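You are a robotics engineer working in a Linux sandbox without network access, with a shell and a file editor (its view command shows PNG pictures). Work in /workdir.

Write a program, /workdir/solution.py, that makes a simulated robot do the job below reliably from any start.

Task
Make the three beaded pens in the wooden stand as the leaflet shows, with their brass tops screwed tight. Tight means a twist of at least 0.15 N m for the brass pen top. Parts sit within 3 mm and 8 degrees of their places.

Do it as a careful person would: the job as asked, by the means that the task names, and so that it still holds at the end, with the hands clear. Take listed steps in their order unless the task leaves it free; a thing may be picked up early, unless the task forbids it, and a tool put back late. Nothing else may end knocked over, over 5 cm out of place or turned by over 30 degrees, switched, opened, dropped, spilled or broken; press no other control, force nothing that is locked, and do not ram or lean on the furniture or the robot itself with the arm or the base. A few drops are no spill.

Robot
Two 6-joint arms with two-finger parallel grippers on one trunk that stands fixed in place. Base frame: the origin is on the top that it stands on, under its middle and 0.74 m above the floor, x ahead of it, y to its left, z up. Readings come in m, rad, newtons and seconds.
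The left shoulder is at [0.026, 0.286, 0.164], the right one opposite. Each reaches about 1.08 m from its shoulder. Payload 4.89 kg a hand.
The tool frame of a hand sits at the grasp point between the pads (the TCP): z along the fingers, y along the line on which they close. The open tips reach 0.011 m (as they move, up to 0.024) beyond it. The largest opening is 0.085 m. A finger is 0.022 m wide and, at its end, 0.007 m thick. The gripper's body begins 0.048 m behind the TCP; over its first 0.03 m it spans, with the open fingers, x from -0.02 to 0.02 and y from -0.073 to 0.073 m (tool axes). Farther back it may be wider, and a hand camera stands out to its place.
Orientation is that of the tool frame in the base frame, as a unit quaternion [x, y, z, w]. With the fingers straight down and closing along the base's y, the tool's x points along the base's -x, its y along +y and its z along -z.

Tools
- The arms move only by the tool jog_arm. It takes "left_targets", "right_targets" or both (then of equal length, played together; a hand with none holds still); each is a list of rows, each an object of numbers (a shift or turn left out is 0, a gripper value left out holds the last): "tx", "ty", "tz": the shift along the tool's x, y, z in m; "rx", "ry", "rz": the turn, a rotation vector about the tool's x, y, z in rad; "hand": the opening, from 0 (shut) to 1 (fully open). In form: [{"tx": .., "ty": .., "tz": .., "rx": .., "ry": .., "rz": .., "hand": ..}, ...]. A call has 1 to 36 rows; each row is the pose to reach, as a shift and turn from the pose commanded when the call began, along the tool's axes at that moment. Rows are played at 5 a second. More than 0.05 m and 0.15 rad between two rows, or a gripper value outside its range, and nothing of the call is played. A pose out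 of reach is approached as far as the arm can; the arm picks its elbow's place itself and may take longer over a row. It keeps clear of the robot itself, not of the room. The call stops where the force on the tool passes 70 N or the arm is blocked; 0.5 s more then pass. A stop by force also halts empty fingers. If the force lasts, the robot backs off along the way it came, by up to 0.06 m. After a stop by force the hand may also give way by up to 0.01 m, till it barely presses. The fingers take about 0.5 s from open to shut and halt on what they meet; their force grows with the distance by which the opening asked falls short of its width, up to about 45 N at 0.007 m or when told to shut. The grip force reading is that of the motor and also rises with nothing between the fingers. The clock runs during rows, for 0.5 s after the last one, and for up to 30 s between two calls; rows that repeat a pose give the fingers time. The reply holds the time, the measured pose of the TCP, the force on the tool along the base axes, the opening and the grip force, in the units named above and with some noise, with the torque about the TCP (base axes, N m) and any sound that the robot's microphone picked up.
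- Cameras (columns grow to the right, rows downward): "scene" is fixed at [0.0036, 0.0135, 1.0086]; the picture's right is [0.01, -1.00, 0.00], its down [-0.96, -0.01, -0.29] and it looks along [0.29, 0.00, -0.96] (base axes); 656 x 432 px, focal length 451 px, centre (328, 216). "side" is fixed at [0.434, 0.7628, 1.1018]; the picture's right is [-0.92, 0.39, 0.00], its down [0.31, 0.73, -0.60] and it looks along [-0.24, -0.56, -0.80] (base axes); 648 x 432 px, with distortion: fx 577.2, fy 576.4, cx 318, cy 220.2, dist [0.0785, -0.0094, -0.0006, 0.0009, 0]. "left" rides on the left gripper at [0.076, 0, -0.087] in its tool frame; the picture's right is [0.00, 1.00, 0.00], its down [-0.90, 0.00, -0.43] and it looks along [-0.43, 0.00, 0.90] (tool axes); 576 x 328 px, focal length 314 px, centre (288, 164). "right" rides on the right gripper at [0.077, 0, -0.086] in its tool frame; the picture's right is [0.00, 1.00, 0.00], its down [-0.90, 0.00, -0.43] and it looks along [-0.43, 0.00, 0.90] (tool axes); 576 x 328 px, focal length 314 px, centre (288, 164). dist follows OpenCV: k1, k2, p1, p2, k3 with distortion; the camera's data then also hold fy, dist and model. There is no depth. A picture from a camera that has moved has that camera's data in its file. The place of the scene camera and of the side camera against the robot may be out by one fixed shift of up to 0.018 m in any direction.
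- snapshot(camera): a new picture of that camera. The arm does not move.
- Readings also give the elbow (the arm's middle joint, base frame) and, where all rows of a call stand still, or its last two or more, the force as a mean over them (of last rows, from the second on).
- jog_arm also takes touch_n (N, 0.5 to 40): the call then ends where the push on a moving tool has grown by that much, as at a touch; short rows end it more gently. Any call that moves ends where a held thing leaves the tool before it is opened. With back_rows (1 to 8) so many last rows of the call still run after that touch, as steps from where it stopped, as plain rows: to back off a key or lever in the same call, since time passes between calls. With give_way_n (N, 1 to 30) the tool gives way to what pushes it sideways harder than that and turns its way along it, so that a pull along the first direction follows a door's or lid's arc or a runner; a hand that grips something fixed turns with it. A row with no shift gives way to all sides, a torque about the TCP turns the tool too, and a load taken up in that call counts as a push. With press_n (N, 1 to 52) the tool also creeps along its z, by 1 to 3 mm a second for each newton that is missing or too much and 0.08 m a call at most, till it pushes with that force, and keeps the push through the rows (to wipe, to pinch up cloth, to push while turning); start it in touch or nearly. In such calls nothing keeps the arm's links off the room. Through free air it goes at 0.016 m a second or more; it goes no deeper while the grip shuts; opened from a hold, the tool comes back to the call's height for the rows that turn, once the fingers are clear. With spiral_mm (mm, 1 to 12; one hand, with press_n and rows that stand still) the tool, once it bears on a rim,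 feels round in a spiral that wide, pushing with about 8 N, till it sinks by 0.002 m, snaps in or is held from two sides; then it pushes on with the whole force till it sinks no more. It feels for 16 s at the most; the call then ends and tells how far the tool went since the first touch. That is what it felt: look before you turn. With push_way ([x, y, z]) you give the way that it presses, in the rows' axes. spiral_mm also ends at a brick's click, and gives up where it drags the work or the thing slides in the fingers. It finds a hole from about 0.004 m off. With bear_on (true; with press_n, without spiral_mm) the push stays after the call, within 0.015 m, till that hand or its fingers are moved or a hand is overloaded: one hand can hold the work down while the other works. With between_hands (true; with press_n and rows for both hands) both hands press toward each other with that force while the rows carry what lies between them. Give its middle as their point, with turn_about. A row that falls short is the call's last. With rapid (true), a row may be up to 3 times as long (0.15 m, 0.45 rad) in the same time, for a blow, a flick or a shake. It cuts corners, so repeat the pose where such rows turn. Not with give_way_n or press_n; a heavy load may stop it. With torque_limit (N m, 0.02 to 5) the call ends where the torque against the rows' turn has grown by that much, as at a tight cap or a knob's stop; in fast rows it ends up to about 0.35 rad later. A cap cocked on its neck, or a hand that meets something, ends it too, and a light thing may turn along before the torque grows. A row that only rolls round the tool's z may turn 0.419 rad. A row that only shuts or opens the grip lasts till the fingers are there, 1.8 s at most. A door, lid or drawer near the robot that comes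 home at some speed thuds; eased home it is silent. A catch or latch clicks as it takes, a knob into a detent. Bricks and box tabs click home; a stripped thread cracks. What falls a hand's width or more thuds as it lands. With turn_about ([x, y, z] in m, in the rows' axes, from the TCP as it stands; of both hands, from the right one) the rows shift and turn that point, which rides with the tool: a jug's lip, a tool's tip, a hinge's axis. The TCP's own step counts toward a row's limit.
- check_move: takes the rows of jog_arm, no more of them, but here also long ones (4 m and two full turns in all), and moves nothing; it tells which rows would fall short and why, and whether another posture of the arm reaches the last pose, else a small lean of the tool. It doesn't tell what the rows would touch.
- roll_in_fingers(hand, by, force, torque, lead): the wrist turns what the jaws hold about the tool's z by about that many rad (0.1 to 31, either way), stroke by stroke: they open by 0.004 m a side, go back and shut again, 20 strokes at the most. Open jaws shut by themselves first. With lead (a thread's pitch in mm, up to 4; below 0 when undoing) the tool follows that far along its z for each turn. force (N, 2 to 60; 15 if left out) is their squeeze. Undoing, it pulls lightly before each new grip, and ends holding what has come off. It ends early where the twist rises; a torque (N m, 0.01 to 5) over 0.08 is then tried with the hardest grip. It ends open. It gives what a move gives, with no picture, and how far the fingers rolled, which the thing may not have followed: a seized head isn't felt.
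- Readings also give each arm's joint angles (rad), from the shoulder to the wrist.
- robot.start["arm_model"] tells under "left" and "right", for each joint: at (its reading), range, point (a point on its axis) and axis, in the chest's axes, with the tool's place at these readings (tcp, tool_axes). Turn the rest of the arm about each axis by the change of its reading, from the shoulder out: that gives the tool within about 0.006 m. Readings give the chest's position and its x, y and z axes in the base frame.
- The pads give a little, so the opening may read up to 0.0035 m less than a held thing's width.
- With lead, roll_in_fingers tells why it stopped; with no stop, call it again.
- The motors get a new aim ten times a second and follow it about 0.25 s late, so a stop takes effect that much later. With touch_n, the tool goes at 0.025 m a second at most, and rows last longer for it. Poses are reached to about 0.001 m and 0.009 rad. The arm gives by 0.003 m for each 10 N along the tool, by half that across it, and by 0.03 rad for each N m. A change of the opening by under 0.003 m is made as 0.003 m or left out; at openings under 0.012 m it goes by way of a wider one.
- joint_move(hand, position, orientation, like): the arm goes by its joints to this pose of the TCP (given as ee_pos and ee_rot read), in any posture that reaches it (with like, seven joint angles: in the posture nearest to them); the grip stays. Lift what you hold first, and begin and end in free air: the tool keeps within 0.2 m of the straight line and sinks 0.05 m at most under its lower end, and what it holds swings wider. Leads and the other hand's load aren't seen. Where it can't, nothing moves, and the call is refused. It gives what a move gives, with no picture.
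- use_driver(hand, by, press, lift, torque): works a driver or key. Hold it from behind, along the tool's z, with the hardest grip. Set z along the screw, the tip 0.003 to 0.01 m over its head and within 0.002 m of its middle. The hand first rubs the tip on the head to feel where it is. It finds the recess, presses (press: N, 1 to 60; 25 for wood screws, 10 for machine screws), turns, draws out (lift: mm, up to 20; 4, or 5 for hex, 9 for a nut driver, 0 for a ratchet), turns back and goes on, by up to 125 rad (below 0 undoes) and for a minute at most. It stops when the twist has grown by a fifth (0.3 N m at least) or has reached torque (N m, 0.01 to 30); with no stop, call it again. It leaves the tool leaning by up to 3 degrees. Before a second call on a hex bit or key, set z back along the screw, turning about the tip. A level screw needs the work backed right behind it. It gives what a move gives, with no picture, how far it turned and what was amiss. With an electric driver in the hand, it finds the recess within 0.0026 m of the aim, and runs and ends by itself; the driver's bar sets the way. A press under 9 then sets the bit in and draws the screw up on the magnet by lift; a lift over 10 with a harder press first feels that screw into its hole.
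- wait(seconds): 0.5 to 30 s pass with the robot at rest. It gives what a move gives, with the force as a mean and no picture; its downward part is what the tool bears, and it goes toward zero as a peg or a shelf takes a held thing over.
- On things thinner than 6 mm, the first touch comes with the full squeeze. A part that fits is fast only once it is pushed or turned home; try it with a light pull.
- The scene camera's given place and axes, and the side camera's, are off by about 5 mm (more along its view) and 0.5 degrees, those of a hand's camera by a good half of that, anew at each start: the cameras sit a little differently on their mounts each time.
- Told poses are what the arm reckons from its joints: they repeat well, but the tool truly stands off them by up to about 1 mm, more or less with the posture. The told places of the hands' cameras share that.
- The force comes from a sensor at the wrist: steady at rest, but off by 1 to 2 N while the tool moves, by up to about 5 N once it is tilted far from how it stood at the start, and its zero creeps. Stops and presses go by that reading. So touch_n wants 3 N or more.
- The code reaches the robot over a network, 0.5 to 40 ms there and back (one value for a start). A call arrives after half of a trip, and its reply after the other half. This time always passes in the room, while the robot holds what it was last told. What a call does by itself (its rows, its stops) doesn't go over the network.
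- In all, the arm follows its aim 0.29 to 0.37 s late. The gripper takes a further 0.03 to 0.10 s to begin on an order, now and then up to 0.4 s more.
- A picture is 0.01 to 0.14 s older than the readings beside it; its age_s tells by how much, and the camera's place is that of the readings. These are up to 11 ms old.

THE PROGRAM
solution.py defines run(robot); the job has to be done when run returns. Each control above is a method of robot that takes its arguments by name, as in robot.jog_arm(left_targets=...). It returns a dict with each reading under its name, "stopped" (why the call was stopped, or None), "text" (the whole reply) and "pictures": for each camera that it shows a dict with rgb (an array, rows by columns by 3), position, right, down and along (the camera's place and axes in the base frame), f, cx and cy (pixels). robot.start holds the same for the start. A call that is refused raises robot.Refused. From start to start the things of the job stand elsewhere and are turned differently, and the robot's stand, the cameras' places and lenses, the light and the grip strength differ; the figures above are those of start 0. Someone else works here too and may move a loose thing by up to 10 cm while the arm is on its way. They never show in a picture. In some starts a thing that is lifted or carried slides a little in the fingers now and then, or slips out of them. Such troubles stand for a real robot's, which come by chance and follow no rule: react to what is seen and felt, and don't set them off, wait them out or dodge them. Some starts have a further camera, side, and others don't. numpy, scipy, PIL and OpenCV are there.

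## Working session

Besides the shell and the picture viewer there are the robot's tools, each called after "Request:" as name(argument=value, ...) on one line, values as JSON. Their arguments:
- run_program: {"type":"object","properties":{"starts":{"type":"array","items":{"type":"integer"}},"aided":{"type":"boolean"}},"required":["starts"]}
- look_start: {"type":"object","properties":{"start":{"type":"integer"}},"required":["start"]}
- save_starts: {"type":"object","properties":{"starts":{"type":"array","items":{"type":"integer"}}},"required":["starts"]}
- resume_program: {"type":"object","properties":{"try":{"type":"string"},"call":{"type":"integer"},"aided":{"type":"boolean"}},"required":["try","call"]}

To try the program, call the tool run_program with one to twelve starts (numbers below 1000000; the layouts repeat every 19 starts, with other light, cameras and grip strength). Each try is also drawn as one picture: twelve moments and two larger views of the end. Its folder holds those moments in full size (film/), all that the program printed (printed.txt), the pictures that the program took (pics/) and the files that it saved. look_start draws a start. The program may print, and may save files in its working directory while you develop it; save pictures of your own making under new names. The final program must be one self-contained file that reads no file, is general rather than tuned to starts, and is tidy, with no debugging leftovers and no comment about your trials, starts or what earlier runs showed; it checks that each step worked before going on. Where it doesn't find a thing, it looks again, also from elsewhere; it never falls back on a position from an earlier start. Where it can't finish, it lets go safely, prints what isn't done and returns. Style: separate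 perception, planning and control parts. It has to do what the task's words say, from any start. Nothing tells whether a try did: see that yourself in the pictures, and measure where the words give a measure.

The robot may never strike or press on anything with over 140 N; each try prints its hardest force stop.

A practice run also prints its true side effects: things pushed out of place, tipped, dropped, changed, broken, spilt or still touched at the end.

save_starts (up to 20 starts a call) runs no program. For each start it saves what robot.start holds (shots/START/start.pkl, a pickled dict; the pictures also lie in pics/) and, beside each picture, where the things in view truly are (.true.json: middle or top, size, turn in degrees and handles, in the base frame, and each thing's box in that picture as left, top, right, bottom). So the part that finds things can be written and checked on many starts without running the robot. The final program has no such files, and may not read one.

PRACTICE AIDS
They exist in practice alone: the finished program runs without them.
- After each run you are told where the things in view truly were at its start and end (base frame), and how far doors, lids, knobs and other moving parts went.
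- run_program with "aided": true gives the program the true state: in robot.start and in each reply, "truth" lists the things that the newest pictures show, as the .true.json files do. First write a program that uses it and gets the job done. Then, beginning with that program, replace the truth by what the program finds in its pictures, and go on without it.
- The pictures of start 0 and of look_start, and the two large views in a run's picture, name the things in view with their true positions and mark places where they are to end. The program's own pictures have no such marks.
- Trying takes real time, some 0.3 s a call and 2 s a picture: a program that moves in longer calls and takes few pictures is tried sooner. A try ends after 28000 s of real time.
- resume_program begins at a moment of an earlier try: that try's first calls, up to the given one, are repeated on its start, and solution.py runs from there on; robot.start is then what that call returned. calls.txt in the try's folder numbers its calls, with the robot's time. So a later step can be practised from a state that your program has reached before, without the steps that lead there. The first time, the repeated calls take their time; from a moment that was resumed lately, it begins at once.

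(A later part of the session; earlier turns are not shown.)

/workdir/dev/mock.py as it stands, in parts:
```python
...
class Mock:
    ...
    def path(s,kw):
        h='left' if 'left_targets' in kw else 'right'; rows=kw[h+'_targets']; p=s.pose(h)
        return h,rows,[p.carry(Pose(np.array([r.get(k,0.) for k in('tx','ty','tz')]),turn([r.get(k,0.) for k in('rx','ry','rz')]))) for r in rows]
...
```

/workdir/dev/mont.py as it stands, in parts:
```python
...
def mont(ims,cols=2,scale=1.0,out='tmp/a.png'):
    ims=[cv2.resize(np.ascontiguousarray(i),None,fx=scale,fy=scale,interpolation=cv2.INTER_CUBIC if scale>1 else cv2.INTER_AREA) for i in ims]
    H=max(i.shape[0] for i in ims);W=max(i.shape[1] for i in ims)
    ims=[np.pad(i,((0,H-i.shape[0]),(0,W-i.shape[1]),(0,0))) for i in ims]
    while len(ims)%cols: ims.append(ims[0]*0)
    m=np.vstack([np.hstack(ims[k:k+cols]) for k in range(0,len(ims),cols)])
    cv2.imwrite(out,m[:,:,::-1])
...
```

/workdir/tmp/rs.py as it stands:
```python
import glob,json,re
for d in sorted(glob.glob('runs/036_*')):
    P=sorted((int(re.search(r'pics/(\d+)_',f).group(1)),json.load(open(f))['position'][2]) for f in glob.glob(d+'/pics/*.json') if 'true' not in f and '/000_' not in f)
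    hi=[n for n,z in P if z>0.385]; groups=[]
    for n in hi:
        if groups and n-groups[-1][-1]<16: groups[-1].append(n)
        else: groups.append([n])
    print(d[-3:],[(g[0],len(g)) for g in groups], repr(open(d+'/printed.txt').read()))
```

View /workdir/tmp/a.png

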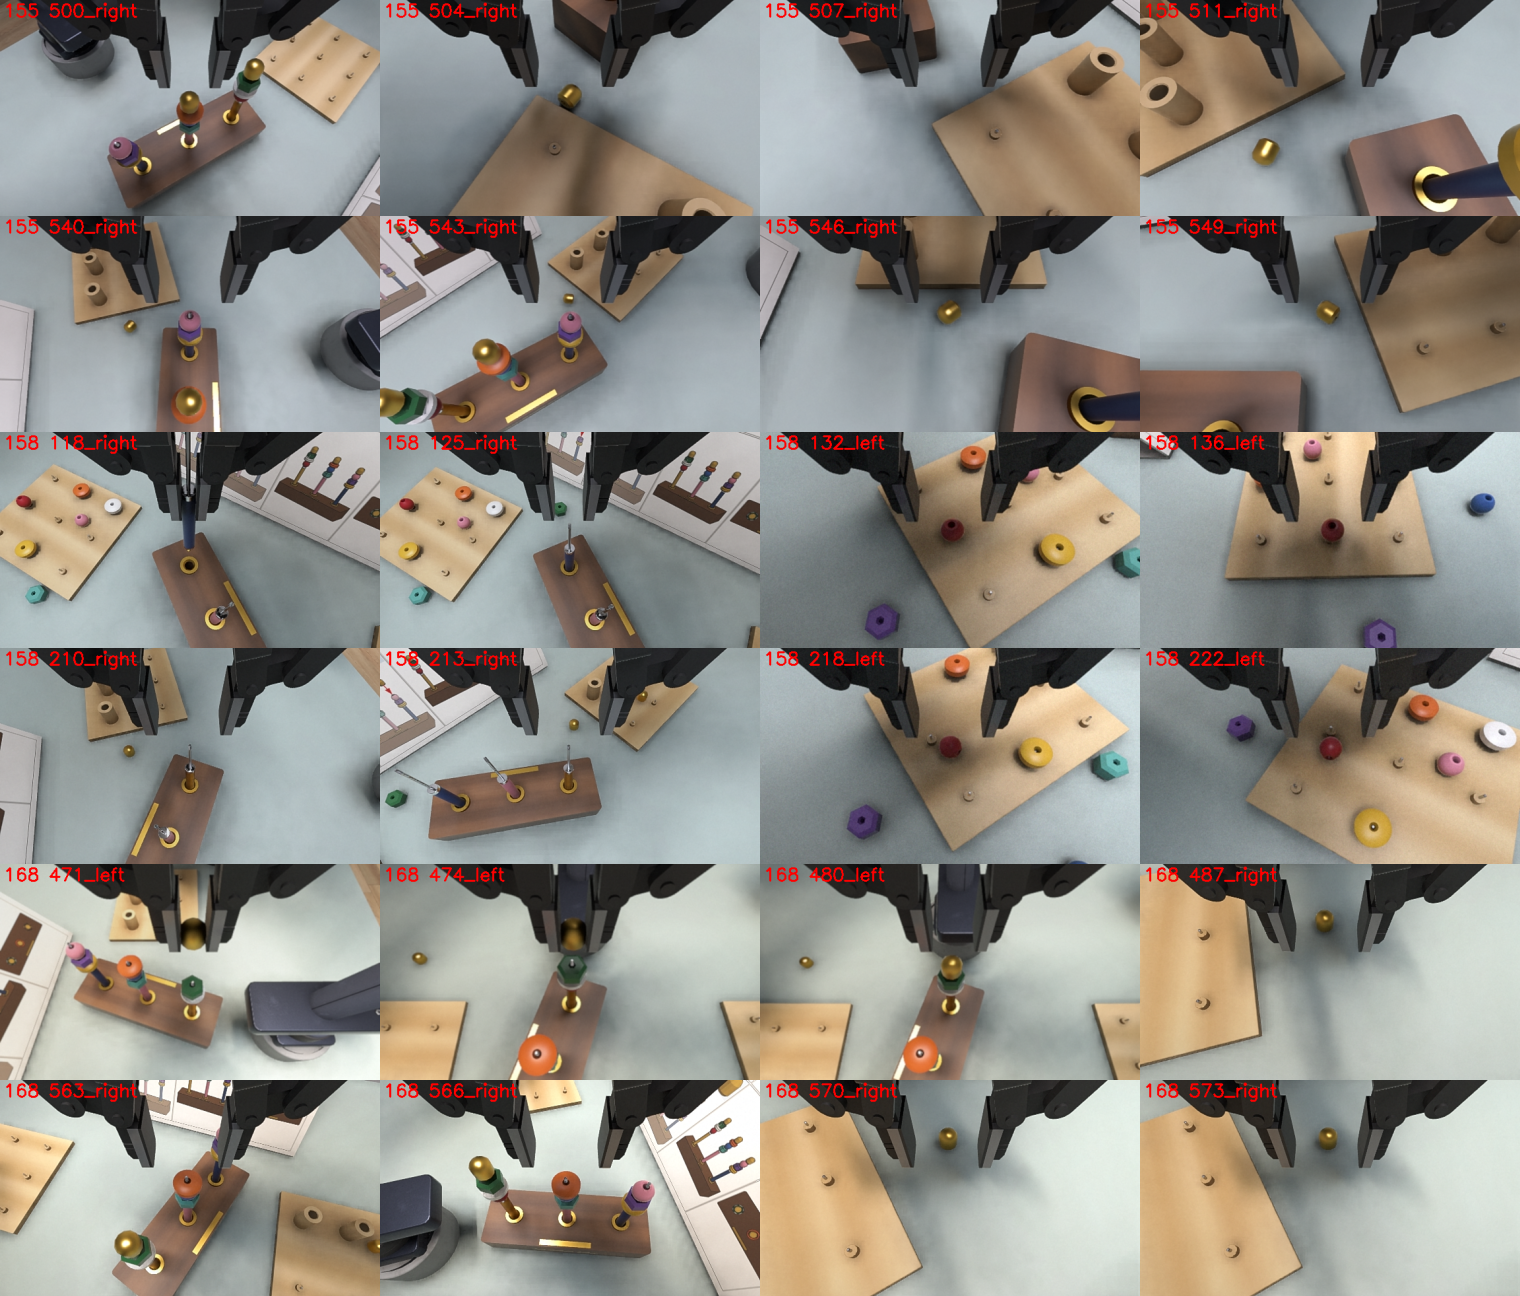

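Request:
run_program(starts=[190,191,192,193,194,195,196,197,198,199], aided=false)

```text
start 190: the program ran to its end; ended at 1374 s after 814 calls; force stops 0; side effects: none; picture: runs/039_start190/film.png
truly, at the start (base frame, m): wooden pen stand middle [0.209, -0.041, 0.02], turned -100.0 degrees; red round bead middle [0.244, 0.248, 0.016], turned 38.0 degrees; white disc bead middle [0.305, 0.17, 0.018], turned -90.0 degrees; green faceted bead middle [0.255, 0.332, 0.007], turned 65.0 degrees; gold beadable pen middle [0.29, -0.35, 0.075], turned -90.0 degrees; teal faceted bead middle [0.394, 0.318, 0.007], turned -153.0 degrees; blue round bead middle [0.306, 0.017, 0.008], turned -170.0 degrees; orange disc bead middle [0.305, 0.23, 0.018], turned -90.0 degrees; pink beadable pen middle [0.29, -0.23, 0.075], turned -90.0 degrees; yellow disc bead middle [0.195, 0.23, 0.018], turned -90.0 degrees; purple faceted bead middle [0.142, 0.253, 0.007], turned 156.0 degrees; pink round bead middle [0.247, 0.192, 0.016], turned -170.0 degrees; blue beadable pen middle [0.29, -0.29, 0.075], turned -90.0 degrees; brass pen top middle [0.375, -0.28, 0.008], turned 44.0 degrees; brass pen top middle [0.241, -0.243, 0.016], turned -9.0 degrees; brass pen top middle [0.238, -0.333, 0.016], turned 167.0 degrees
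truly, at the end (base frame, m): wooden pen stand middle [0.21, -0.042, 0.02], turned -100.0 degrees; red round bead middle [0.222, 0.022, 0.104], turned -5.0 degrees; white disc bead middle [0.222, 0.022, 0.117], turned -133.0 degrees; green faceted bead middle [0.222, 0.022, 0.129], turned 34.0 degrees; gold beadable pen middle [0.222, 0.022, 0.075], turned -40.0 degrees; teal faceted bead middle [0.21, -0.042, 0.103], turned 139.0 degrees; blue round bead middle [0.21, -0.042, 0.118], turned 89.0 degrees; orange disc bead middle [0.21, -0.042, 0.131], turned -172.0 degrees; pink beadable pen middle [0.211, -0.042, 0.075], turned -97.0 degrees; yellow disc bead middle [0.198, -0.106, 0.101], turned -119.0 degrees; purple faceted bead middle [0.198, -0.105, 0.113], turned -172.0 degrees; pink round bead middle [0.199, -0.105, 0.128], turned 125.0 degrees; blue beadable pen middle [0.199, -0.106, 0.075], turned -130.0 degrees; brass pen top middle [0.211, -0.042, 0.145], turned 48.0 degrees; brass pen top middle [0.199, -0.105, 0.145], turned -39.0 degrees; brass pen top middle [0.222, 0.022, 0.145], turned 175.0 degrees

start 191: the program ran to its end; ended at 1277 s after 767 calls; force stops 0; side effects: none; picture: runs/039_start191/film.png
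truly, at the start (base frame, m): wooden pen stand middle [0.283, -0.008, 0.02], turned -4.0 degrees; red round bead middle [0.335, 0.352, 0.016], turned 142.0 degrees; white disc bead middle [0.405, 0.27, 0.018], turned -90.0 degrees; green faceted bead middle [0.458, 0.201, 0.007], turned -158.0 degrees; gold beadable pen middle [0.39, -0.25, 0.075], turned -90.0 degrees; teal faceted bead middle [0.212, 0.25, 0.007], turned 17.0 degrees; blue round bead middle [0.465, 0.238, 0.008], turned -167.0 degrees; orange disc bead middle [0.405, 0.33, 0.018], turned -90.0 degrees; pink beadable pen middle [0.39, -0.13, 0.075], turned -90.0 degrees; yellow disc bead middle [0.295, 0.33, 0.018], turned -90.0 degrees; purple faceted bead middle [0.198, 0.372, 0.007], turned -19.0 degrees; pink round bead middle [0.384, 0.384, 0.016], turned 18.0 degrees; blue beadable pen middle [0.39, -0.19, 0.075], turned -90.0 degrees; brass pen top middle [0.252, 0.157, 0.008], turned 107.0 degrees; brass pen top middle [0.351, -0.19, 0.016], turned 110.0 degrees; brass pen top middle [0.305, -0.25, 0.021], turned 90.0 degrees
truly, at the end (base frame, m): wooden pen stand middle [0.284, -0.006, 0.02], turned -5.0 degrees; red round bead middle [0.22, 0.0, 0.104], turned -20.0 degrees; white disc bead middle [0.22, 0.0, 0.117], turned 109.0 degrees; green faceted bead middle [0.22, 0.0, 0.129], turned 90.0 degrees; gold beadable pen middle [0.219, 0.0, 0.075], turned -120.0 degrees; teal faceted bead middle [0.284, -0.005, 0.103], turned -4.0 degrees; blue round bead middle [0.284, -0.005, 0.118], turned 115.0 degrees; orange disc bead middle [0.284, -0.005, 0.131], turned 160.0 degrees; pink beadable pen middle [0.284, -0.005, 0.075], turned -81.0 degrees; yellow disc bead middle [0.349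, -0.012, 0.101], turned -98.0 degrees; purple faceted bead middle [0.349, -0.012, 0.113], turned -124.0 degrees; pink round bead middle [0.349, -0.012, 0.128], turned -123.0 degrees; blue beadable pen middle [0.349, -0.011, 0.075], turned -69.0 degrees; brass pen top middle [0.219, 0.0, 0.145], turned 12.0 degrees; brass pen top middle [0.284, -0.005, 0.145], turned 113.0 degrees; brass pen top middle [0.349, -0.012, 0.145], turned 61.0 degrees

start 192: the program ran to its end; ended at 1523 s after 939 calls; force stops 0; side effects: none; picture: runs/039_start192/film.png
truly, at the start (base frame, m): wooden pen stand middle [0.252, -0.051, 0.02], turned -70.0 degrees; red round bead middle [0.25, 0.254, 0.021], turned -89.0 degrees; white disc bead middle [0.306, 0.195, 0.018], turned -89.0 degrees; green faceted bead middle [0.141, 0.009, 0.007], turned -54.0 degrees; gold beadable pen middle [0.29, -0.35, 0.075], turned -90.0 degrees; teal faceted bead middle [0.267, 0.085, 0.007], turned -111.0 degrees; blue round bead middle [0.305, 0.121, 0.008], turned 41.0 degrees; orange disc bead middle [0.305, 0.255, 0.018], turned -89.0 degrees; pink beadable pen middle [0.29, -0.23, 0.075], turned -90.0 degrees; yellow disc bead middle [0.195, 0.253, 0.018], turned -89.0 degrees; purple faceted bead middle [0.362, 0.313, 0.007], turned -128.0 degrees; pink round bead middle [0.251, 0.194, 0.021], turned -89.0 degrees; blue beadable pen middle [0.29, -0.29, 0.075], turned -90.0 degrees; brass pen top middle [0.358, -0.176, 0.008], turned 124.0 degrees; brass pen top middle [0.238, -0.266, 0.016], turned 107.0 degrees; brass pen top middle [0.221, -0.33, 0.016], turned -129.0 degrees
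truly, at the end (base frame, m): wooden pen stand middle [0.252, -0.052, 0.02], turned -70.0 degrees; red round bead middle [0.23, 0.009, 0.104], turned -165.0 degrees; white disc bead middle [0.23, 0.009, 0.117], turned -130.0 degrees; green faceted bead middle [0.23, 0.009, 0.129], turned -141.0 degrees; gold beadable pen middle [0.23, 0.009, 0.075], turned -127.0 degrees; teal faceted bead middle [0.251, -0.052, 0.103], turned 159.0 degrees; blue round bead middle [0.251, -0.052, 0.118], turned -89.0 degrees; orange disc bead middle [0.251, -0.052, 0.131], turned 145.0 degrees; pink beadable pen middle [0.251, -0.052, 0.075], turned 173.0 degrees; yellow disc bead middle [0.274, -0.113, 0.101], turned 47.0 degrees; purple faceted bead middle [0.274, -0.113, 0.113], turned 32.0 degrees; pink round bead middle [0.274, -0.113, 0.128], turned 44.0 degrees; blue beadable pen middle [0.274, -0.113, 0.075], turned 155.0 degrees; brass pen top middle [0.274, -0.113, 0.145], turned -47.0 degrees; brass pen top middle [0.251, -0.052, 0.145], turned 20.0 degrees; brass pen top middle [0.23, 0.009, 0.145], turned 144.0 degrees

start 193: the program ran to its end; ended at 1347 s after 812 calls; force stops 0; side effects: none; picture: runs/039_start193/film.png
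truly, at the start (base frame, m): wooden pen stand middle [0.249, 0.01, 0.02], turned -106.0 degrees; red round bead middle [0.3, 0.28, 0.021], turned -90.0 degrees; white disc bead middle [0.355, 0.22, 0.018], turned -90.0 degrees; green faceted bead middle [0.315, 0.421, 0.007], turned 120.0 degrees; gold beadable pen middle [0.34, -0.3, 0.075], turned -90.0 degrees; teal faceted bead middle [0.353, 0.041, 0.007], turned -95.0 degrees; blue round bead middle [0.406, 0.115, 0.008], turned -11.0 degrees; orange disc bead middle [0.355, 0.28, 0.018], turned -90.0 degrees; pink beadable pen middle [0.34, -0.18, 0.075], turned -90.0 degrees; yellow disc bead middle [0.245, 0.28, 0.018], turned -90.0 degrees; purple faceted bead middle [0.167, 0.329, 0.007], turned -42.0 degrees; pink round bead middle [0.3, 0.22, 0.021], turned -90.0 degrees; blue beadable pen middle [0.34, -0.24, 0.075], turned -90.0 degrees; brass pen top middle [0.243, -0.138, 0.008], turned -13.0 degrees; brass pen top middle [0.311, -0.181, 0.016], turned 41.0 degrees; brass pen top middle [0.317, -0.272, 0.016], turned -61.0 degrees
truly, at the end (base frame, m): wooden pen stand middle [0.248, 0.01, 0.02], turned -106.0 degrees; red round bead middle [0.264, 0.073, 0.104], turned -178.0 degrees; white disc bead middle [0.264, 0.073, 0.117], turned -168.0 degrees; green faceted bead middle [0.264, 0.073, 0.129], turned 57.0 degrees; gold beadable pen middle [0.265, 0.073, 0.075], turned -78.0 degrees; teal faceted bead middle [0.248, 0.011, 0.103], turned -130.0 degrees; blue round bead middle [0.248, 0.011, 0.118], turned -145.0 degrees; orange disc bead middle [0.248, 0.011, 0.131], turned -177.0 degrees; pink beadable pen middle [0.247, 0.011, 0.075], turned -161.0 degrees; yellow disc bead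 middle [0.23, -0.052, 0.101], turned -156.0 degrees; purple faceted bead middle [0.23, -0.053, 0.113], turned -113.0 degrees; pink round bead middle [0.231, -0.053, 0.128], turned -110.0 degrees; blue beadable pen middle [0.23, -0.052, 0.075], turned -35.0 degrees; brass pen top middle [0.247, 0.011, 0.145], turned 56.0 degrees; brass pen top middle [0.265, 0.073, 0.145], turned 36.0 degrees; brass pen top middle [0.23, -0.052, 0.145], turned -40.0 degrees

start 194: the program ran to its end; ended at 1270 s after 750 calls; force stops 0; side effects: none; picture: runs/039_start194/film.png
truly, at the start (base frame, m): wooden pen stand middle [0.191, 0.016, 0.02], turned 43.0 degrees; red round bead middle [0.25, 0.28, 0.021], turned -90.0 degrees; white disc bead middle [0.305, 0.22, 0.018], turned -90.0 degrees; green faceted bead middle [0.369, 0.271, 0.007], turned -159.0 degrees; gold beadable pen middle [0.29, -0.3, 0.075], turned -90.0 degrees; teal faceted bead middle [0.297, 0.42, 0.007], turned 146.0 degrees; blue round bead middle [0.151, 0.314, 0.009], turned 107.0 degrees; orange disc bead middle [0.305, 0.28, 0.018], turned -90.0 degrees; pink beadable pen middle [0.29, -0.18, 0.075], turned -90.0 degrees; yellow disc bead middle [0.195, 0.28, 0.018], turned -90.0 degrees; purple faceted bead middle [0.367, 0.193, 0.007], turned -111.0 degrees; pink round bead middle [0.25, 0.22, 0.021], turned -90.0 degrees; blue beadable pen middle [0.29, -0.24, 0.075], turned -90.0 degrees; brass pen top middle [0.186, -0.383, 0.008], turned -92.0 degrees; brass pen top middle [0.259, -0.231, 0.016], turned -69.0 degrees; brass pen top middle [0.205, -0.3, 0.021], turned 90.0 degrees
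truly, at the end (base frame, m): wooden pen stand middle [0.192, 0.016, 0.02], turned 43.0 degrees; red round bead middle [0.144, -0.028, 0.104], turned -68.0 degrees; white disc bead middle [0.144, -0.029, 0.117], turned 177.0 degrees; green faceted bead middle [0.144, -0.029, 0.129], turned 162.0 degrees; gold beadable pen middle [0.144, -0.029, 0.075], turned -48.0 degrees; teal faceted bead middle [0.192, 0.015, 0.103], turned 128.0 degrees; blue round bead middle [0.192, 0.015, 0.118], turned -30.0 degrees; orange disc bead middle [0.192, 0.015, 0.131], turned -173.0 degrees; pink beadable pen middle [0.192, 0.015, 0.075], turned -92.0 degrees; yellow disc bead middle [0.24, 0.06, 0.101], turned -111.0 degrees; purple faceted bead middle [0.239, 0.06, 0.113], turned -114.0 degrees; pink round bead middle [0.24, 0.06, 0.128], turned -127.0 degrees; blue beadable pen middle [0.24, 0.06, 0.075], turned -10.0 degrees; brass pen top middle [0.192, 0.015, 0.145], turned -73.0 degrees; brass pen top middle [0.24, 0.06, 0.145], turned -28.0 degrees; brass pen top middle [0.144, -0.029, 0.145], turned 83.0 degrees

start 195: the program ran to its end; ended at 1544 s after 912 calls; force stops 0; side effects: none; picture: runs/039_start195/film.png
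truly, at the start (base frame, m): wooden pen stand middle [0.243, -0.03, 0.02], turned -38.0 degrees; red round bead middle [0.268, 0.305, 0.016], turned 94.0 degrees; white disc bead middle [0.305, 0.22, 0.018], turned -90.0 degrees; green faceted bead middle [0.211, 0.407, 0.007], turned -171.0 degrees; gold beadable pen middle [0.29, -0.3, 0.075], turned -90.0 degrees; teal faceted bead middle [0.348, 0.389, 0.007], turned -169.0 degrees; blue round bead middle [0.29, 0.414, 0.008], turned -27.0 degrees; orange disc bead middle [0.305, 0.28, 0.018], turned -90.0 degrees; pink beadable pen middle [0.29, -0.18, 0.075], turned -90.0 degrees; yellow disc bead middle [0.195, 0.28, 0.018], turned -90.0 degrees; purple faceted bead middle [0.136, 0.152, 0.007], turned 173.0 degrees; pink round bead middle [0.211, 0.233, 0.017], turned -66.0 degrees; blue beadable pen middle [0.29, -0.24, 0.075], turned -90.0 degrees; brass pen top middle [0.148, -0.234, 0.008], turned 166.0 degrees; brass pen top middle [0.239, -0.276, 0.016], turned -32.0 degrees; brass pen top middle [0.205, -0.3, 0.021], turned 90.0 degrees
truly, at the end (base frame, m): wooden pen stand middle [0.245, -0.029, 0.02], turned -39.0 degrees; red round bead middle [0.194, 0.011, 0.104], turned -63.0 degrees; white disc bead middle [0.194, 0.011, 0.117], turned 63.0 degrees; green faceted bead middle [0.194, 0.011, 0.129], turned 58.0 degrees; gold beadable pen middle [0.194, 0.011, 0.075], turned -147.0 degrees; teal faceted bead middle [0.246, -0.029, 0.103], turned 63.0 degrees; blue round bead middle [0.246, -0.029, 0.118], turned -34.0 degrees; orange disc bead middle [0.245, -0.029, 0.131], turned 140.0 degrees; pink beadable pen middle [0.245, -0.029, 0.075], turned -101.0 degrees; yellow disc bead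 middle [0.296, -0.069, 0.101], turned 175.0 degrees; purple faceted bead middle [0.296, -0.069, 0.113], turned 74.0 degrees; pink round bead middle [0.296, -0.069, 0.128], turned -31.0 degrees; blue beadable pen middle [0.296, -0.07, 0.075], turned -89.0 degrees; brass pen top middle [0.296, -0.07, 0.145], turned 144.0 degrees; brass pen top middle [0.194, 0.011, 0.145], turned -141.0 degrees; brass pen top middle [0.245, -0.029, 0.145], turned 69.0 degrees

start 196: the program ran to its end; ended at 1323 s after 826 calls; force stops 0; side effects: none; picture: runs/039_start196/film.png
truly, at the start (base frame, m): wooden pen stand middle [0.337, -0.026, 0.02], turned 55.0 degrees; red round bead middle [0.344, 0.288, 0.021], turned 154.0 degrees; white disc bead middle [0.404, 0.172, 0.018], turned -89.0 degrees; green faceted bead middle [0.457, 0.091, 0.007], turned -135.0 degrees; gold beadable pen middle [0.39, -0.35, 0.075], turned -90.0 degrees; teal faceted bead middle [0.256, 0.179, 0.007], turned -133.0 degrees; blue round bead middle [0.212, 0.255, 0.008], turned 124.0 degrees; orange disc bead middle [0.402, 0.232, 0.018], turned -89.0 degrees; pink beadable pen middle [0.39, -0.23, 0.075], turned -90.0 degrees; yellow disc bead middle [0.292, 0.23, 0.018], turned -89.0 degrees; purple faceted bead middle [0.313, 0.362, 0.007], turned 117.0 degrees; pink round bead middle [0.363, 0.197, 0.016], turned -79.0 degrees; blue beadable pen middle [0.39, -0.29, 0.075], turned -90.0 degrees; brass pen top middle [0.371, -0.164, 0.008], turned -145.0 degrees; brass pen top middle [0.358, -0.326, 0.016], turned -74.0 degrees; brass pen top middle [0.326, -0.283, 0.016], turned 152.0 degrees
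truly, at the end (base frame, m): wooden pen stand middle [0.335, -0.026, 0.02], turned 54.0 degrees; red round bead middle [0.297, -0.078, 0.104], turned -86.0 degrees; white disc bead middle [0.297, -0.078, 0.117], turned 158.0 degrees; green faceted bead middle [0.297, -0.079, 0.129], turned 83.0 degrees; gold beadable pen middle [0.297, -0.078, 0.075], turned -156.0 degrees; teal faceted bead middle [0.335, -0.025, 0.103], turned -120.0 degrees; blue round bead middle [0.335, -0.025, 0.118], turned 24.0 degrees; orange disc bead middle [0.335, -0.025, 0.131], turned -162.0 degrees; pink beadable pen middle [0.335, -0.025, 0.075], turned -30.0 degrees; yellow disc bead middle [0.373, 0.027, 0.101], turned 172.0 degrees; purple faceted bead middle [0.373, 0.027, 0.113], turned 43.0 degrees; pink round bead middle [0.373, 0.027, 0.128], turned -139.0 degrees; blue beadable pen middle [0.373, 0.027, 0.075], turned -137.0 degrees; brass pen top middle [0.335, -0.025, 0.145], turned -165.0 degrees; brass pen top middle [0.297, -0.078, 0.145], turned -123.0 degrees; brass pen top middle [0.373, 0.027, 0.145], turned 158.0 degrees

start 197: the program ran to its end; ended at 1470 s after 914 calls; force stops 0; side effects: none; picture: runs/039_start197/film.png
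truly, at the start (base frame, m): wooden pen stand middle [0.309, -0.006, 0.02], turned 99.0 degrees; red round bead middle [0.359, 0.254, 0.016], turned 76.0 degrees; white disc bead middle [0.405, 0.22, 0.018], turned -90.0 degrees; green faceted bead middle [0.408, 0.075, 0.007], turned -48.0 degrees; gold beadable pen middle [0.39, -0.3, 0.075], turned -90.0 degrees; teal faceted bead middle [0.239, 0.396, 0.007], turned 155.0 degrees; blue round bead middle [0.444, 0.256, 0.008], turned -134.0 degrees; orange disc bead middle [0.405, 0.28, 0.018], turned -90.0 degrees; pink beadable pen middle [0.39, -0.18, 0.075], turned -90.0 degrees; yellow disc bead middle [0.295, 0.28, 0.018], turned -90.0 degrees; purple faceted bead middle [0.402, 0.384, 0.007], turned -28.0 degrees; pink round bead middle [0.35, 0.22, 0.021], turned -90.0 degrees; blue beadable pen middle [0.39, -0.24, 0.075], turned -90.0 degrees; brass pen top middle [0.408, -0.131, 0.008], turned -123.0 degrees; brass pen top middle [0.333, -0.235, 0.016], turned -142.0 degrees; brass pen top middle [0.305, -0.3, 0.021], turned 90.0 degrees
truly, at the end (base frame, m): wooden pen stand middle [0.308, -0.007, 0.02], turned 98.0 degrees; red round bead middle [0.318, -0.071, 0.104], turned -121.0 degrees; white disc bead middle [0.318, -0.07, 0.117], turned -161.0 degrees; green faceted bead middle [0.318, -0.07, 0.129], turned -175.0 degrees; gold beadable pen middle [0.318, -0.071, 0.075], turned -145.0 degrees; teal faceted bead middle [0.308, -0.007, 0.103], turned 43.0 degrees; blue round bead middle [0.308, -0.007, 0.118], turned 76.0 degrees; orange disc bead middle [0.308, -0.007, 0.131], turned 161.0 degrees; pink beadable pen middle [0.308, -0.007, 0.075], turned -143.0 degrees; yellow disc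 bead middle [0.299, 0.058, 0.101], turned -160.0 degrees; purple faceted bead middle [0.298, 0.058, 0.113], turned -88.0 degrees; pink round bead middle [0.298, 0.058, 0.128], turned -6.0 degrees; blue beadable pen middle [0.299, 0.058, 0.075], turned -89.0 degrees; brass pen top middle [0.318, -0.07, 0.145], turned 147.0 degrees; brass pen top middle [0.298, 0.058, 0.145], turned -114.0 degrees; brass pen top middle [0.308, -0.007, 0.145], turned 69.0 degrees

start 198: the program ran to its end; ended at 1217 s after 718 calls; force stops 0; side effects: none; picture: runs/039_start198/film.png
truly, at the start (base frame, m): wooden pen stand middle [0.303, -0.009, 0.02], turned -90.0 degrees; red round bead middle [0.29, 0.19, 0.016], turned 25.0 degrees; white disc bead middle [0.355, 0.17, 0.018], turned -90.0 degrees; green faceted bead middle [0.39, 0.06, 0.007], turned -13.0 degrees; gold beadable pen middle [0.34, -0.35, 0.075], turned -90.0 degrees; teal faceted bead middle [0.176, 0.23, 0.007], turned -174.0 degrees; blue round bead middle [0.409, 0.335, 0.008], turned 124.0 degrees; orange disc bead middle [0.355, 0.23, 0.018], turned -90.0 degrees; pink beadable pen middle [0.34, -0.23, 0.075], turned -90.0 degrees; yellow disc bead middle [0.245, 0.23, 0.018], turned -90.0 degrees; purple faceted bead middle [0.408, 0.225, 0.007], turned 28.0 degrees; pink round bead middle [0.29, 0.282, 0.016], turned 146.0 degrees; blue beadable pen middle [0.34, -0.29, 0.075], turned -90.0 degrees; brass pen top middle [0.177, 0.079, 0.008], turned -129.0 degrees; brass pen top middle [0.289, -0.292, 0.016], turned 29.0 degrees; brass pen top middle [0.295, -0.251, 0.016], turned 164.0 degrees
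truly, at the end (base frame, m): wooden pen stand middle [0.302, -0.009, 0.02], turned -90.0 degrees; red round bead middle [0.301, 0.056, 0.104], turned -32.0 degrees; white disc bead middle [0.301, 0.056, 0.117], turned -96.0 degrees; green faceted bead middle [0.301, 0.056, 0.129], turned -56.0 degrees; gold beadable pen middle [0.301, 0.056, 0.075], turned -72.0 degrees; teal faceted bead middle [0.302, -0.008, 0.103], turned 105.0 degrees; blue round bead middle [0.301, -0.008, 0.118], turned 123.0 degrees; orange disc bead middle [0.301, -0.008, 0.131], turned -139.0 degrees; pink beadable pen middle [0.302, -0.009, 0.075], turned -98.0 degrees; yellow disc bead middle [0.302, -0.074, 0.101], turned -131.0 degrees; purple faceted bead middle [0.302, -0.074, 0.113], turned 30.0 degrees; pink round bead middle [0.302, -0.074, 0.128], turned 52.0 degrees; blue beadable pen middle [0.302, -0.074, 0.075], turned -91.0 degrees; brass pen top middle [0.301, 0.056, 0.145], turned -159.0 degrees; brass pen top middle [0.302, -0.074, 0.145], turned 54.0 degrees; brass pen top middle [0.302, -0.008, 0.145], turned -173.0 degrees

start 199: the program ran to its end; ended at 1270 s after 768 calls; force stops 0; side effects: none; picture: runs/039_start199/film.png
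truly, at the start (base frame, m): wooden pen stand middle [0.328, -0.001, 0.02], turned -93.0 degrees; red round bead middle [0.315, 0.336, 0.017], turned 95.0 degrees; white disc bead middle [0.405, 0.22, 0.018], turned -90.0 degrees; green faceted bead middle [0.201, 0.133, 0.007], turned 55.0 degrees; gold beadable pen middle [0.39, -0.3, 0.075], turned -90.0 degrees; teal faceted bead middle [0.41, 0.1, 0.007], turned 53.0 degrees; blue round bead middle [0.239, 0.35, 0.008], turned -114.0 degrees; orange disc bead middle [0.405, 0.28, 0.018], turned -90.0 degrees; pink beadable pen middle [0.39, -0.18, 0.075], turned -90.0 degrees; yellow disc bead middle [0.295, 0.28, 0.018], turned -90.0 degrees; purple faceted bead middle [0.501, 0.302, 0.007], turned 10.0 degrees; pink round bead middle [0.363, 0.262, 0.016], turned -90.0 degrees; blue beadable pen middle [0.39, -0.24, 0.075], turned -90.0 degrees; brass pen top middle [0.463, -0.364, 0.008], turned -87.0 degrees; brass pen top middle [0.355, -0.183, 0.016], turned 166.0 degrees; brass pen top middle [0.305, -0.3, 0.021], turned 90.0 degrees
truly, at the end (base frame, m): wooden pen stand middle [0.326, 0.0, 0.02], turned -93.0 degrees; red round bead middle [0.33, 0.064, 0.104], turned 164.0 degrees; white disc bead middle [0.331, 0.064, 0.117], turned -124.0 degrees; green faceted bead middle [0.33, 0.064, 0.129], turned 12.0 degrees; gold beadable pen middle [0.33, 0.065, 0.075], turned -95.0 degrees; teal faceted bead middle [0.326, 0.0, 0.103], turned 80.0 degrees; blue round bead middle [0.326, 0.0, 0.118], turned 150.0 degrees; orange disc bead middle [0.326, 0.0, 0.131], turned -156.0 degrees; pink beadable pen middle [0.326, 0.0, 0.075], turned -126.0 degrees; yellow disc bead middle [0.323, -0.065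, 0.101], turned -89.0 degrees; purple faceted bead middle [0.323, -0.064, 0.113], turned -15.0 degrees; pink round bead middle [0.323, -0.064, 0.128], turned -152.0 degrees; blue beadable pen middle [0.323, -0.065, 0.075], turned -76.0 degrees; brass pen top middle [0.326, 0.0, 0.145], turned -66.0 degrees; brass pen top middle [0.33, 0.065, 0.145], turned 156.0 degrees; brass pen top middle [0.323, -0.065, 0.145], turned 117.0 degrees
```

```bash
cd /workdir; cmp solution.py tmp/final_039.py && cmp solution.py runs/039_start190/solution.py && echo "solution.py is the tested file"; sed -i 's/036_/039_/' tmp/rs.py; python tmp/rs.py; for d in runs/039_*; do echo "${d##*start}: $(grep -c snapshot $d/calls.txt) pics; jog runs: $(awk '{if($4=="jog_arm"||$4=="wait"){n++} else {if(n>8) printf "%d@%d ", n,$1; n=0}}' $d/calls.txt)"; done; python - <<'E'
import cv2,glob,sys
sys.path.insert(0,'/workdir/dev')
from mont import mont
ims=[]
for d in sorted(glob.glob('/workdir/runs/039_*')):
    im=cv2.imread(sorted(glob.glob(d+'/film/*.png'))[-1])[...,::-1].copy(); cv2.putText(im,d[-3:],(20,30),0,1,(255,0,0),2); ims.append(im)
mont(ims,4,0.62,'/workdir/tmp/b.png')
E
```

```text
solution.py is the tested file
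190 [(8, 6), (341, 6)] ''
191 [(8, 6)] ''
192 [(8, 6)] ''
193 [(8, 6)] ''
194 [(8, 6)] ''
195 [(8, 6), (177, 6)] ''
196 [(8, 6), (181, 6)] ''
197 [(8, 6), (143, 6)] ''
198 [(8, 6)] ''
199 [(8, 6)] ''
190: 148 pics; jog runs: 54@624 55@700 54@772 
191: 132 pics; jog runs: 72@560 55@634 72@725 
192: 142 pics; jog runs: 11@258 88@665 88@773 105@897 
193: 142 pics; jog runs: 54@589 71@678 54@752 
194: 136 pics; jog runs: 46@575 48@641 47@708 
195: 154 pics; jog runs: 11@251 88@707 55@780 54@855 
196: 142 pics; jog runs: 25@148 88@635 54@707 55@781 
197: 154 pics; jog runs: 11@433 88@682 72@773 54@848 
198: 132 pics; jog runs: 54@527 46@591 55@667 
199: 139 pics; jog runs: 54@556 54@628 53@702 
```

View /workdir/tmp/b.png

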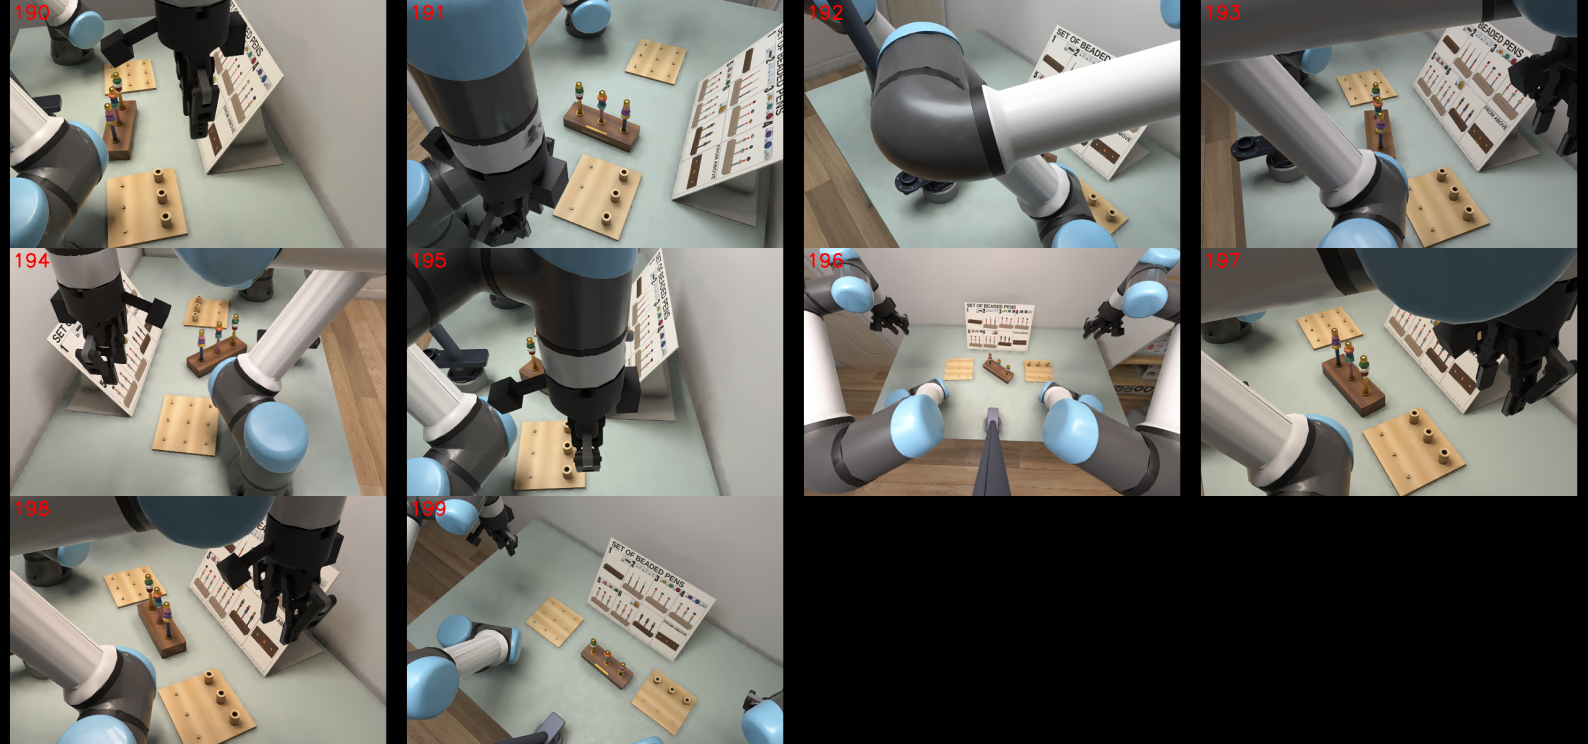

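```bash
cd /workdir; python - <<'E'
import cv2,glob,sys,re,numpy as np
sys.path.insert(0,'/workdir/dev')
from mont import mont
ims=[]
for s,n in ((190,341),(195,177),(196,181),(197,143)):
    fs=sorted(glob.glob(f'runs/039_start{s}/pics/*.png'),key=lambda f:int(re.search(r'pics/(\d+)_',f).group(1)))
    i=[int(re.search(r'pics/(\d+)_',f).group(1)) for f in fs].index(n)
    for k in [*range(i-5,i),i+8,i+9,i+10]:
        im=np.ascontiguousarray(cv2.imread(fs[k])[::-1,::-1,::-1]); cv2.putText(im,f'{s} '+fs[k].split('/')[-1][:-4],(5,25),0,0.9,(255,0,0),2); ims.append(im)
mont(ims,4,0.66)
E
```

```text
(no output)
```

View /workdir/tmp/a.png

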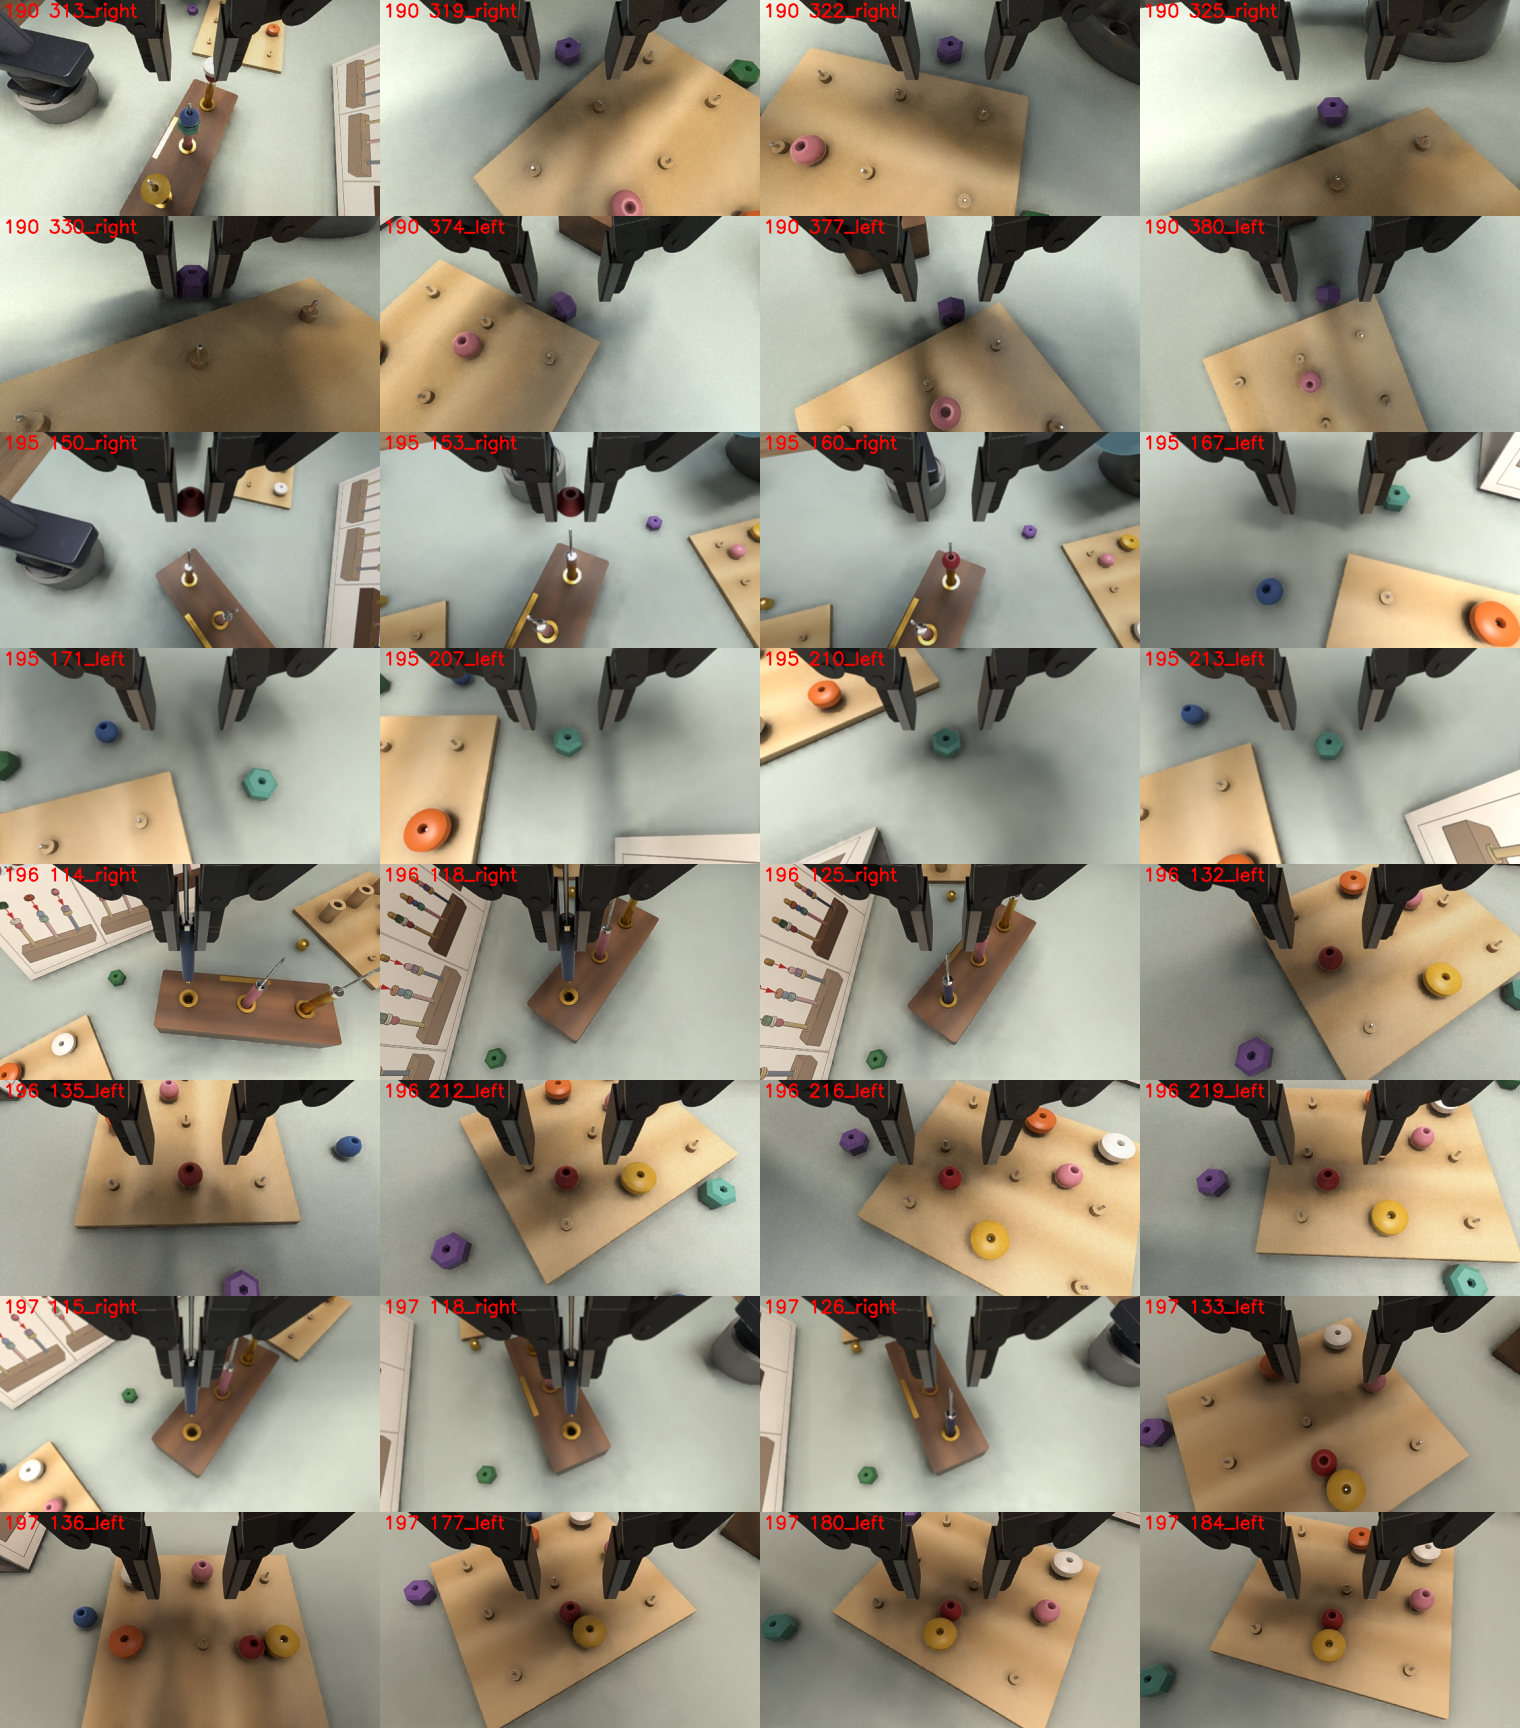

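```bash
cd /workdir; for a in "192 258" "195 251" "197 433"; do set -- $a; awk -v n=$2 '$1>=n-14 && $1<=n+3 {printf "%s:%.0f:%s ", $1,$2,substr($4,1,4)}' runs/039_start$1/calls.txt; echo; done; python - <<'E'
import cv2,glob,sys,re,numpy as np
sys.path.insert(0,'/workdir/dev')
from mont import mont
ims=[]
for s,n in ((192,258),(195,251),(197,433)):
    fs=sorted(glob.glob(f'runs/039_start{s}/pics/*.png'),key=lambda f:int(re.search(r'pics/(\d+)_',f).group(1)))
    fs=[f for f in fs if '/000_' not in f]
    snaps=[int(l.split()[0]) for l in open(f'runs/039_start{s}/calls.txt') if 'snapshot' in l]
    i=sum(k<n for k in snaps)
    for k in range(i-2,i+2):
        im=np.ascontiguousarray(cv2.imread(fs[k])[::-1,::-1,::-1]); cv2.putText(im,f'{s} call {snaps[k]}',(5,25),0,0.9,(255,0,0),2); ims.append(im)
mont(ims,4,0.66)
E
```

```text
244:395:jog_ 245:397:jog_ 246:397:chec 247:403:jog_ 248:404:jog_ 249:407:jog_ 250:409:wait 251:410:jog_ 252:411:jog_ 253:413:wait 254:415:jog_ 255:416:wait 256:419:jog_ 257:421:jog_ 258:421:chec 259:427:jog_ 260:427:chec 261:431:jog_ 
237:386:jog_ 238:388:jog_ 239:389:chec 240:395:jog_ 241:396:jog_ 242:399:jog_ 243:401:wait 244:402:jog_ 245:403:jog_ 246:405:wait 247:407:jog_ 248:408:wait 249:411:jog_ 250:413:jog_ 251:414:chec 252:422:jog_ 253:422:chec 254:428:jog_ 
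419:648:jog_ 420:650:jog_ 421:650:chec 422:655:jog_ 423:656:jog_ 424:659:jog_ 425:661:wait 426:662:jog_ 427:663:jog_ 428:664:wait 429:667:jog_ 430:668:wait 431:671:jog_ 432:673:jog_ 433:673:chec 434:678:jog_ 435:678:chec 436:682:jog_ 
```

View /workdir/tmp/a.png

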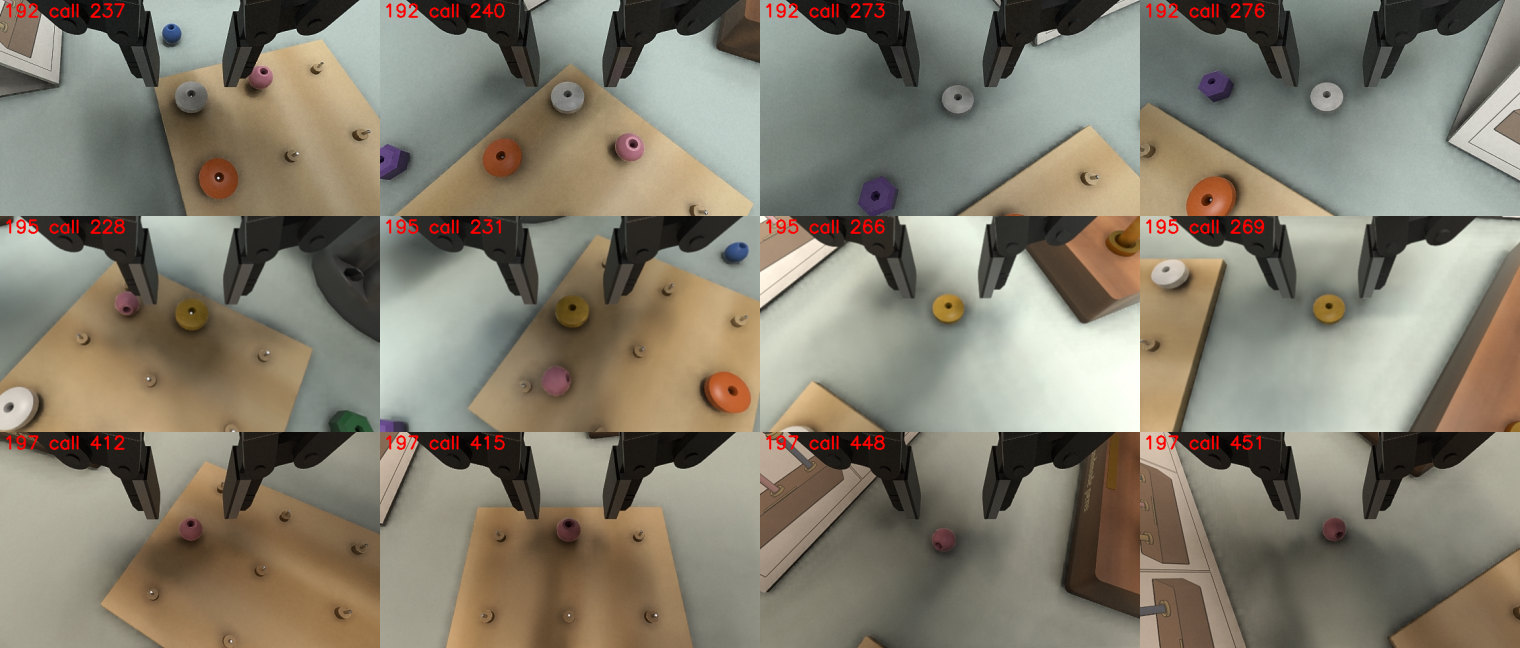

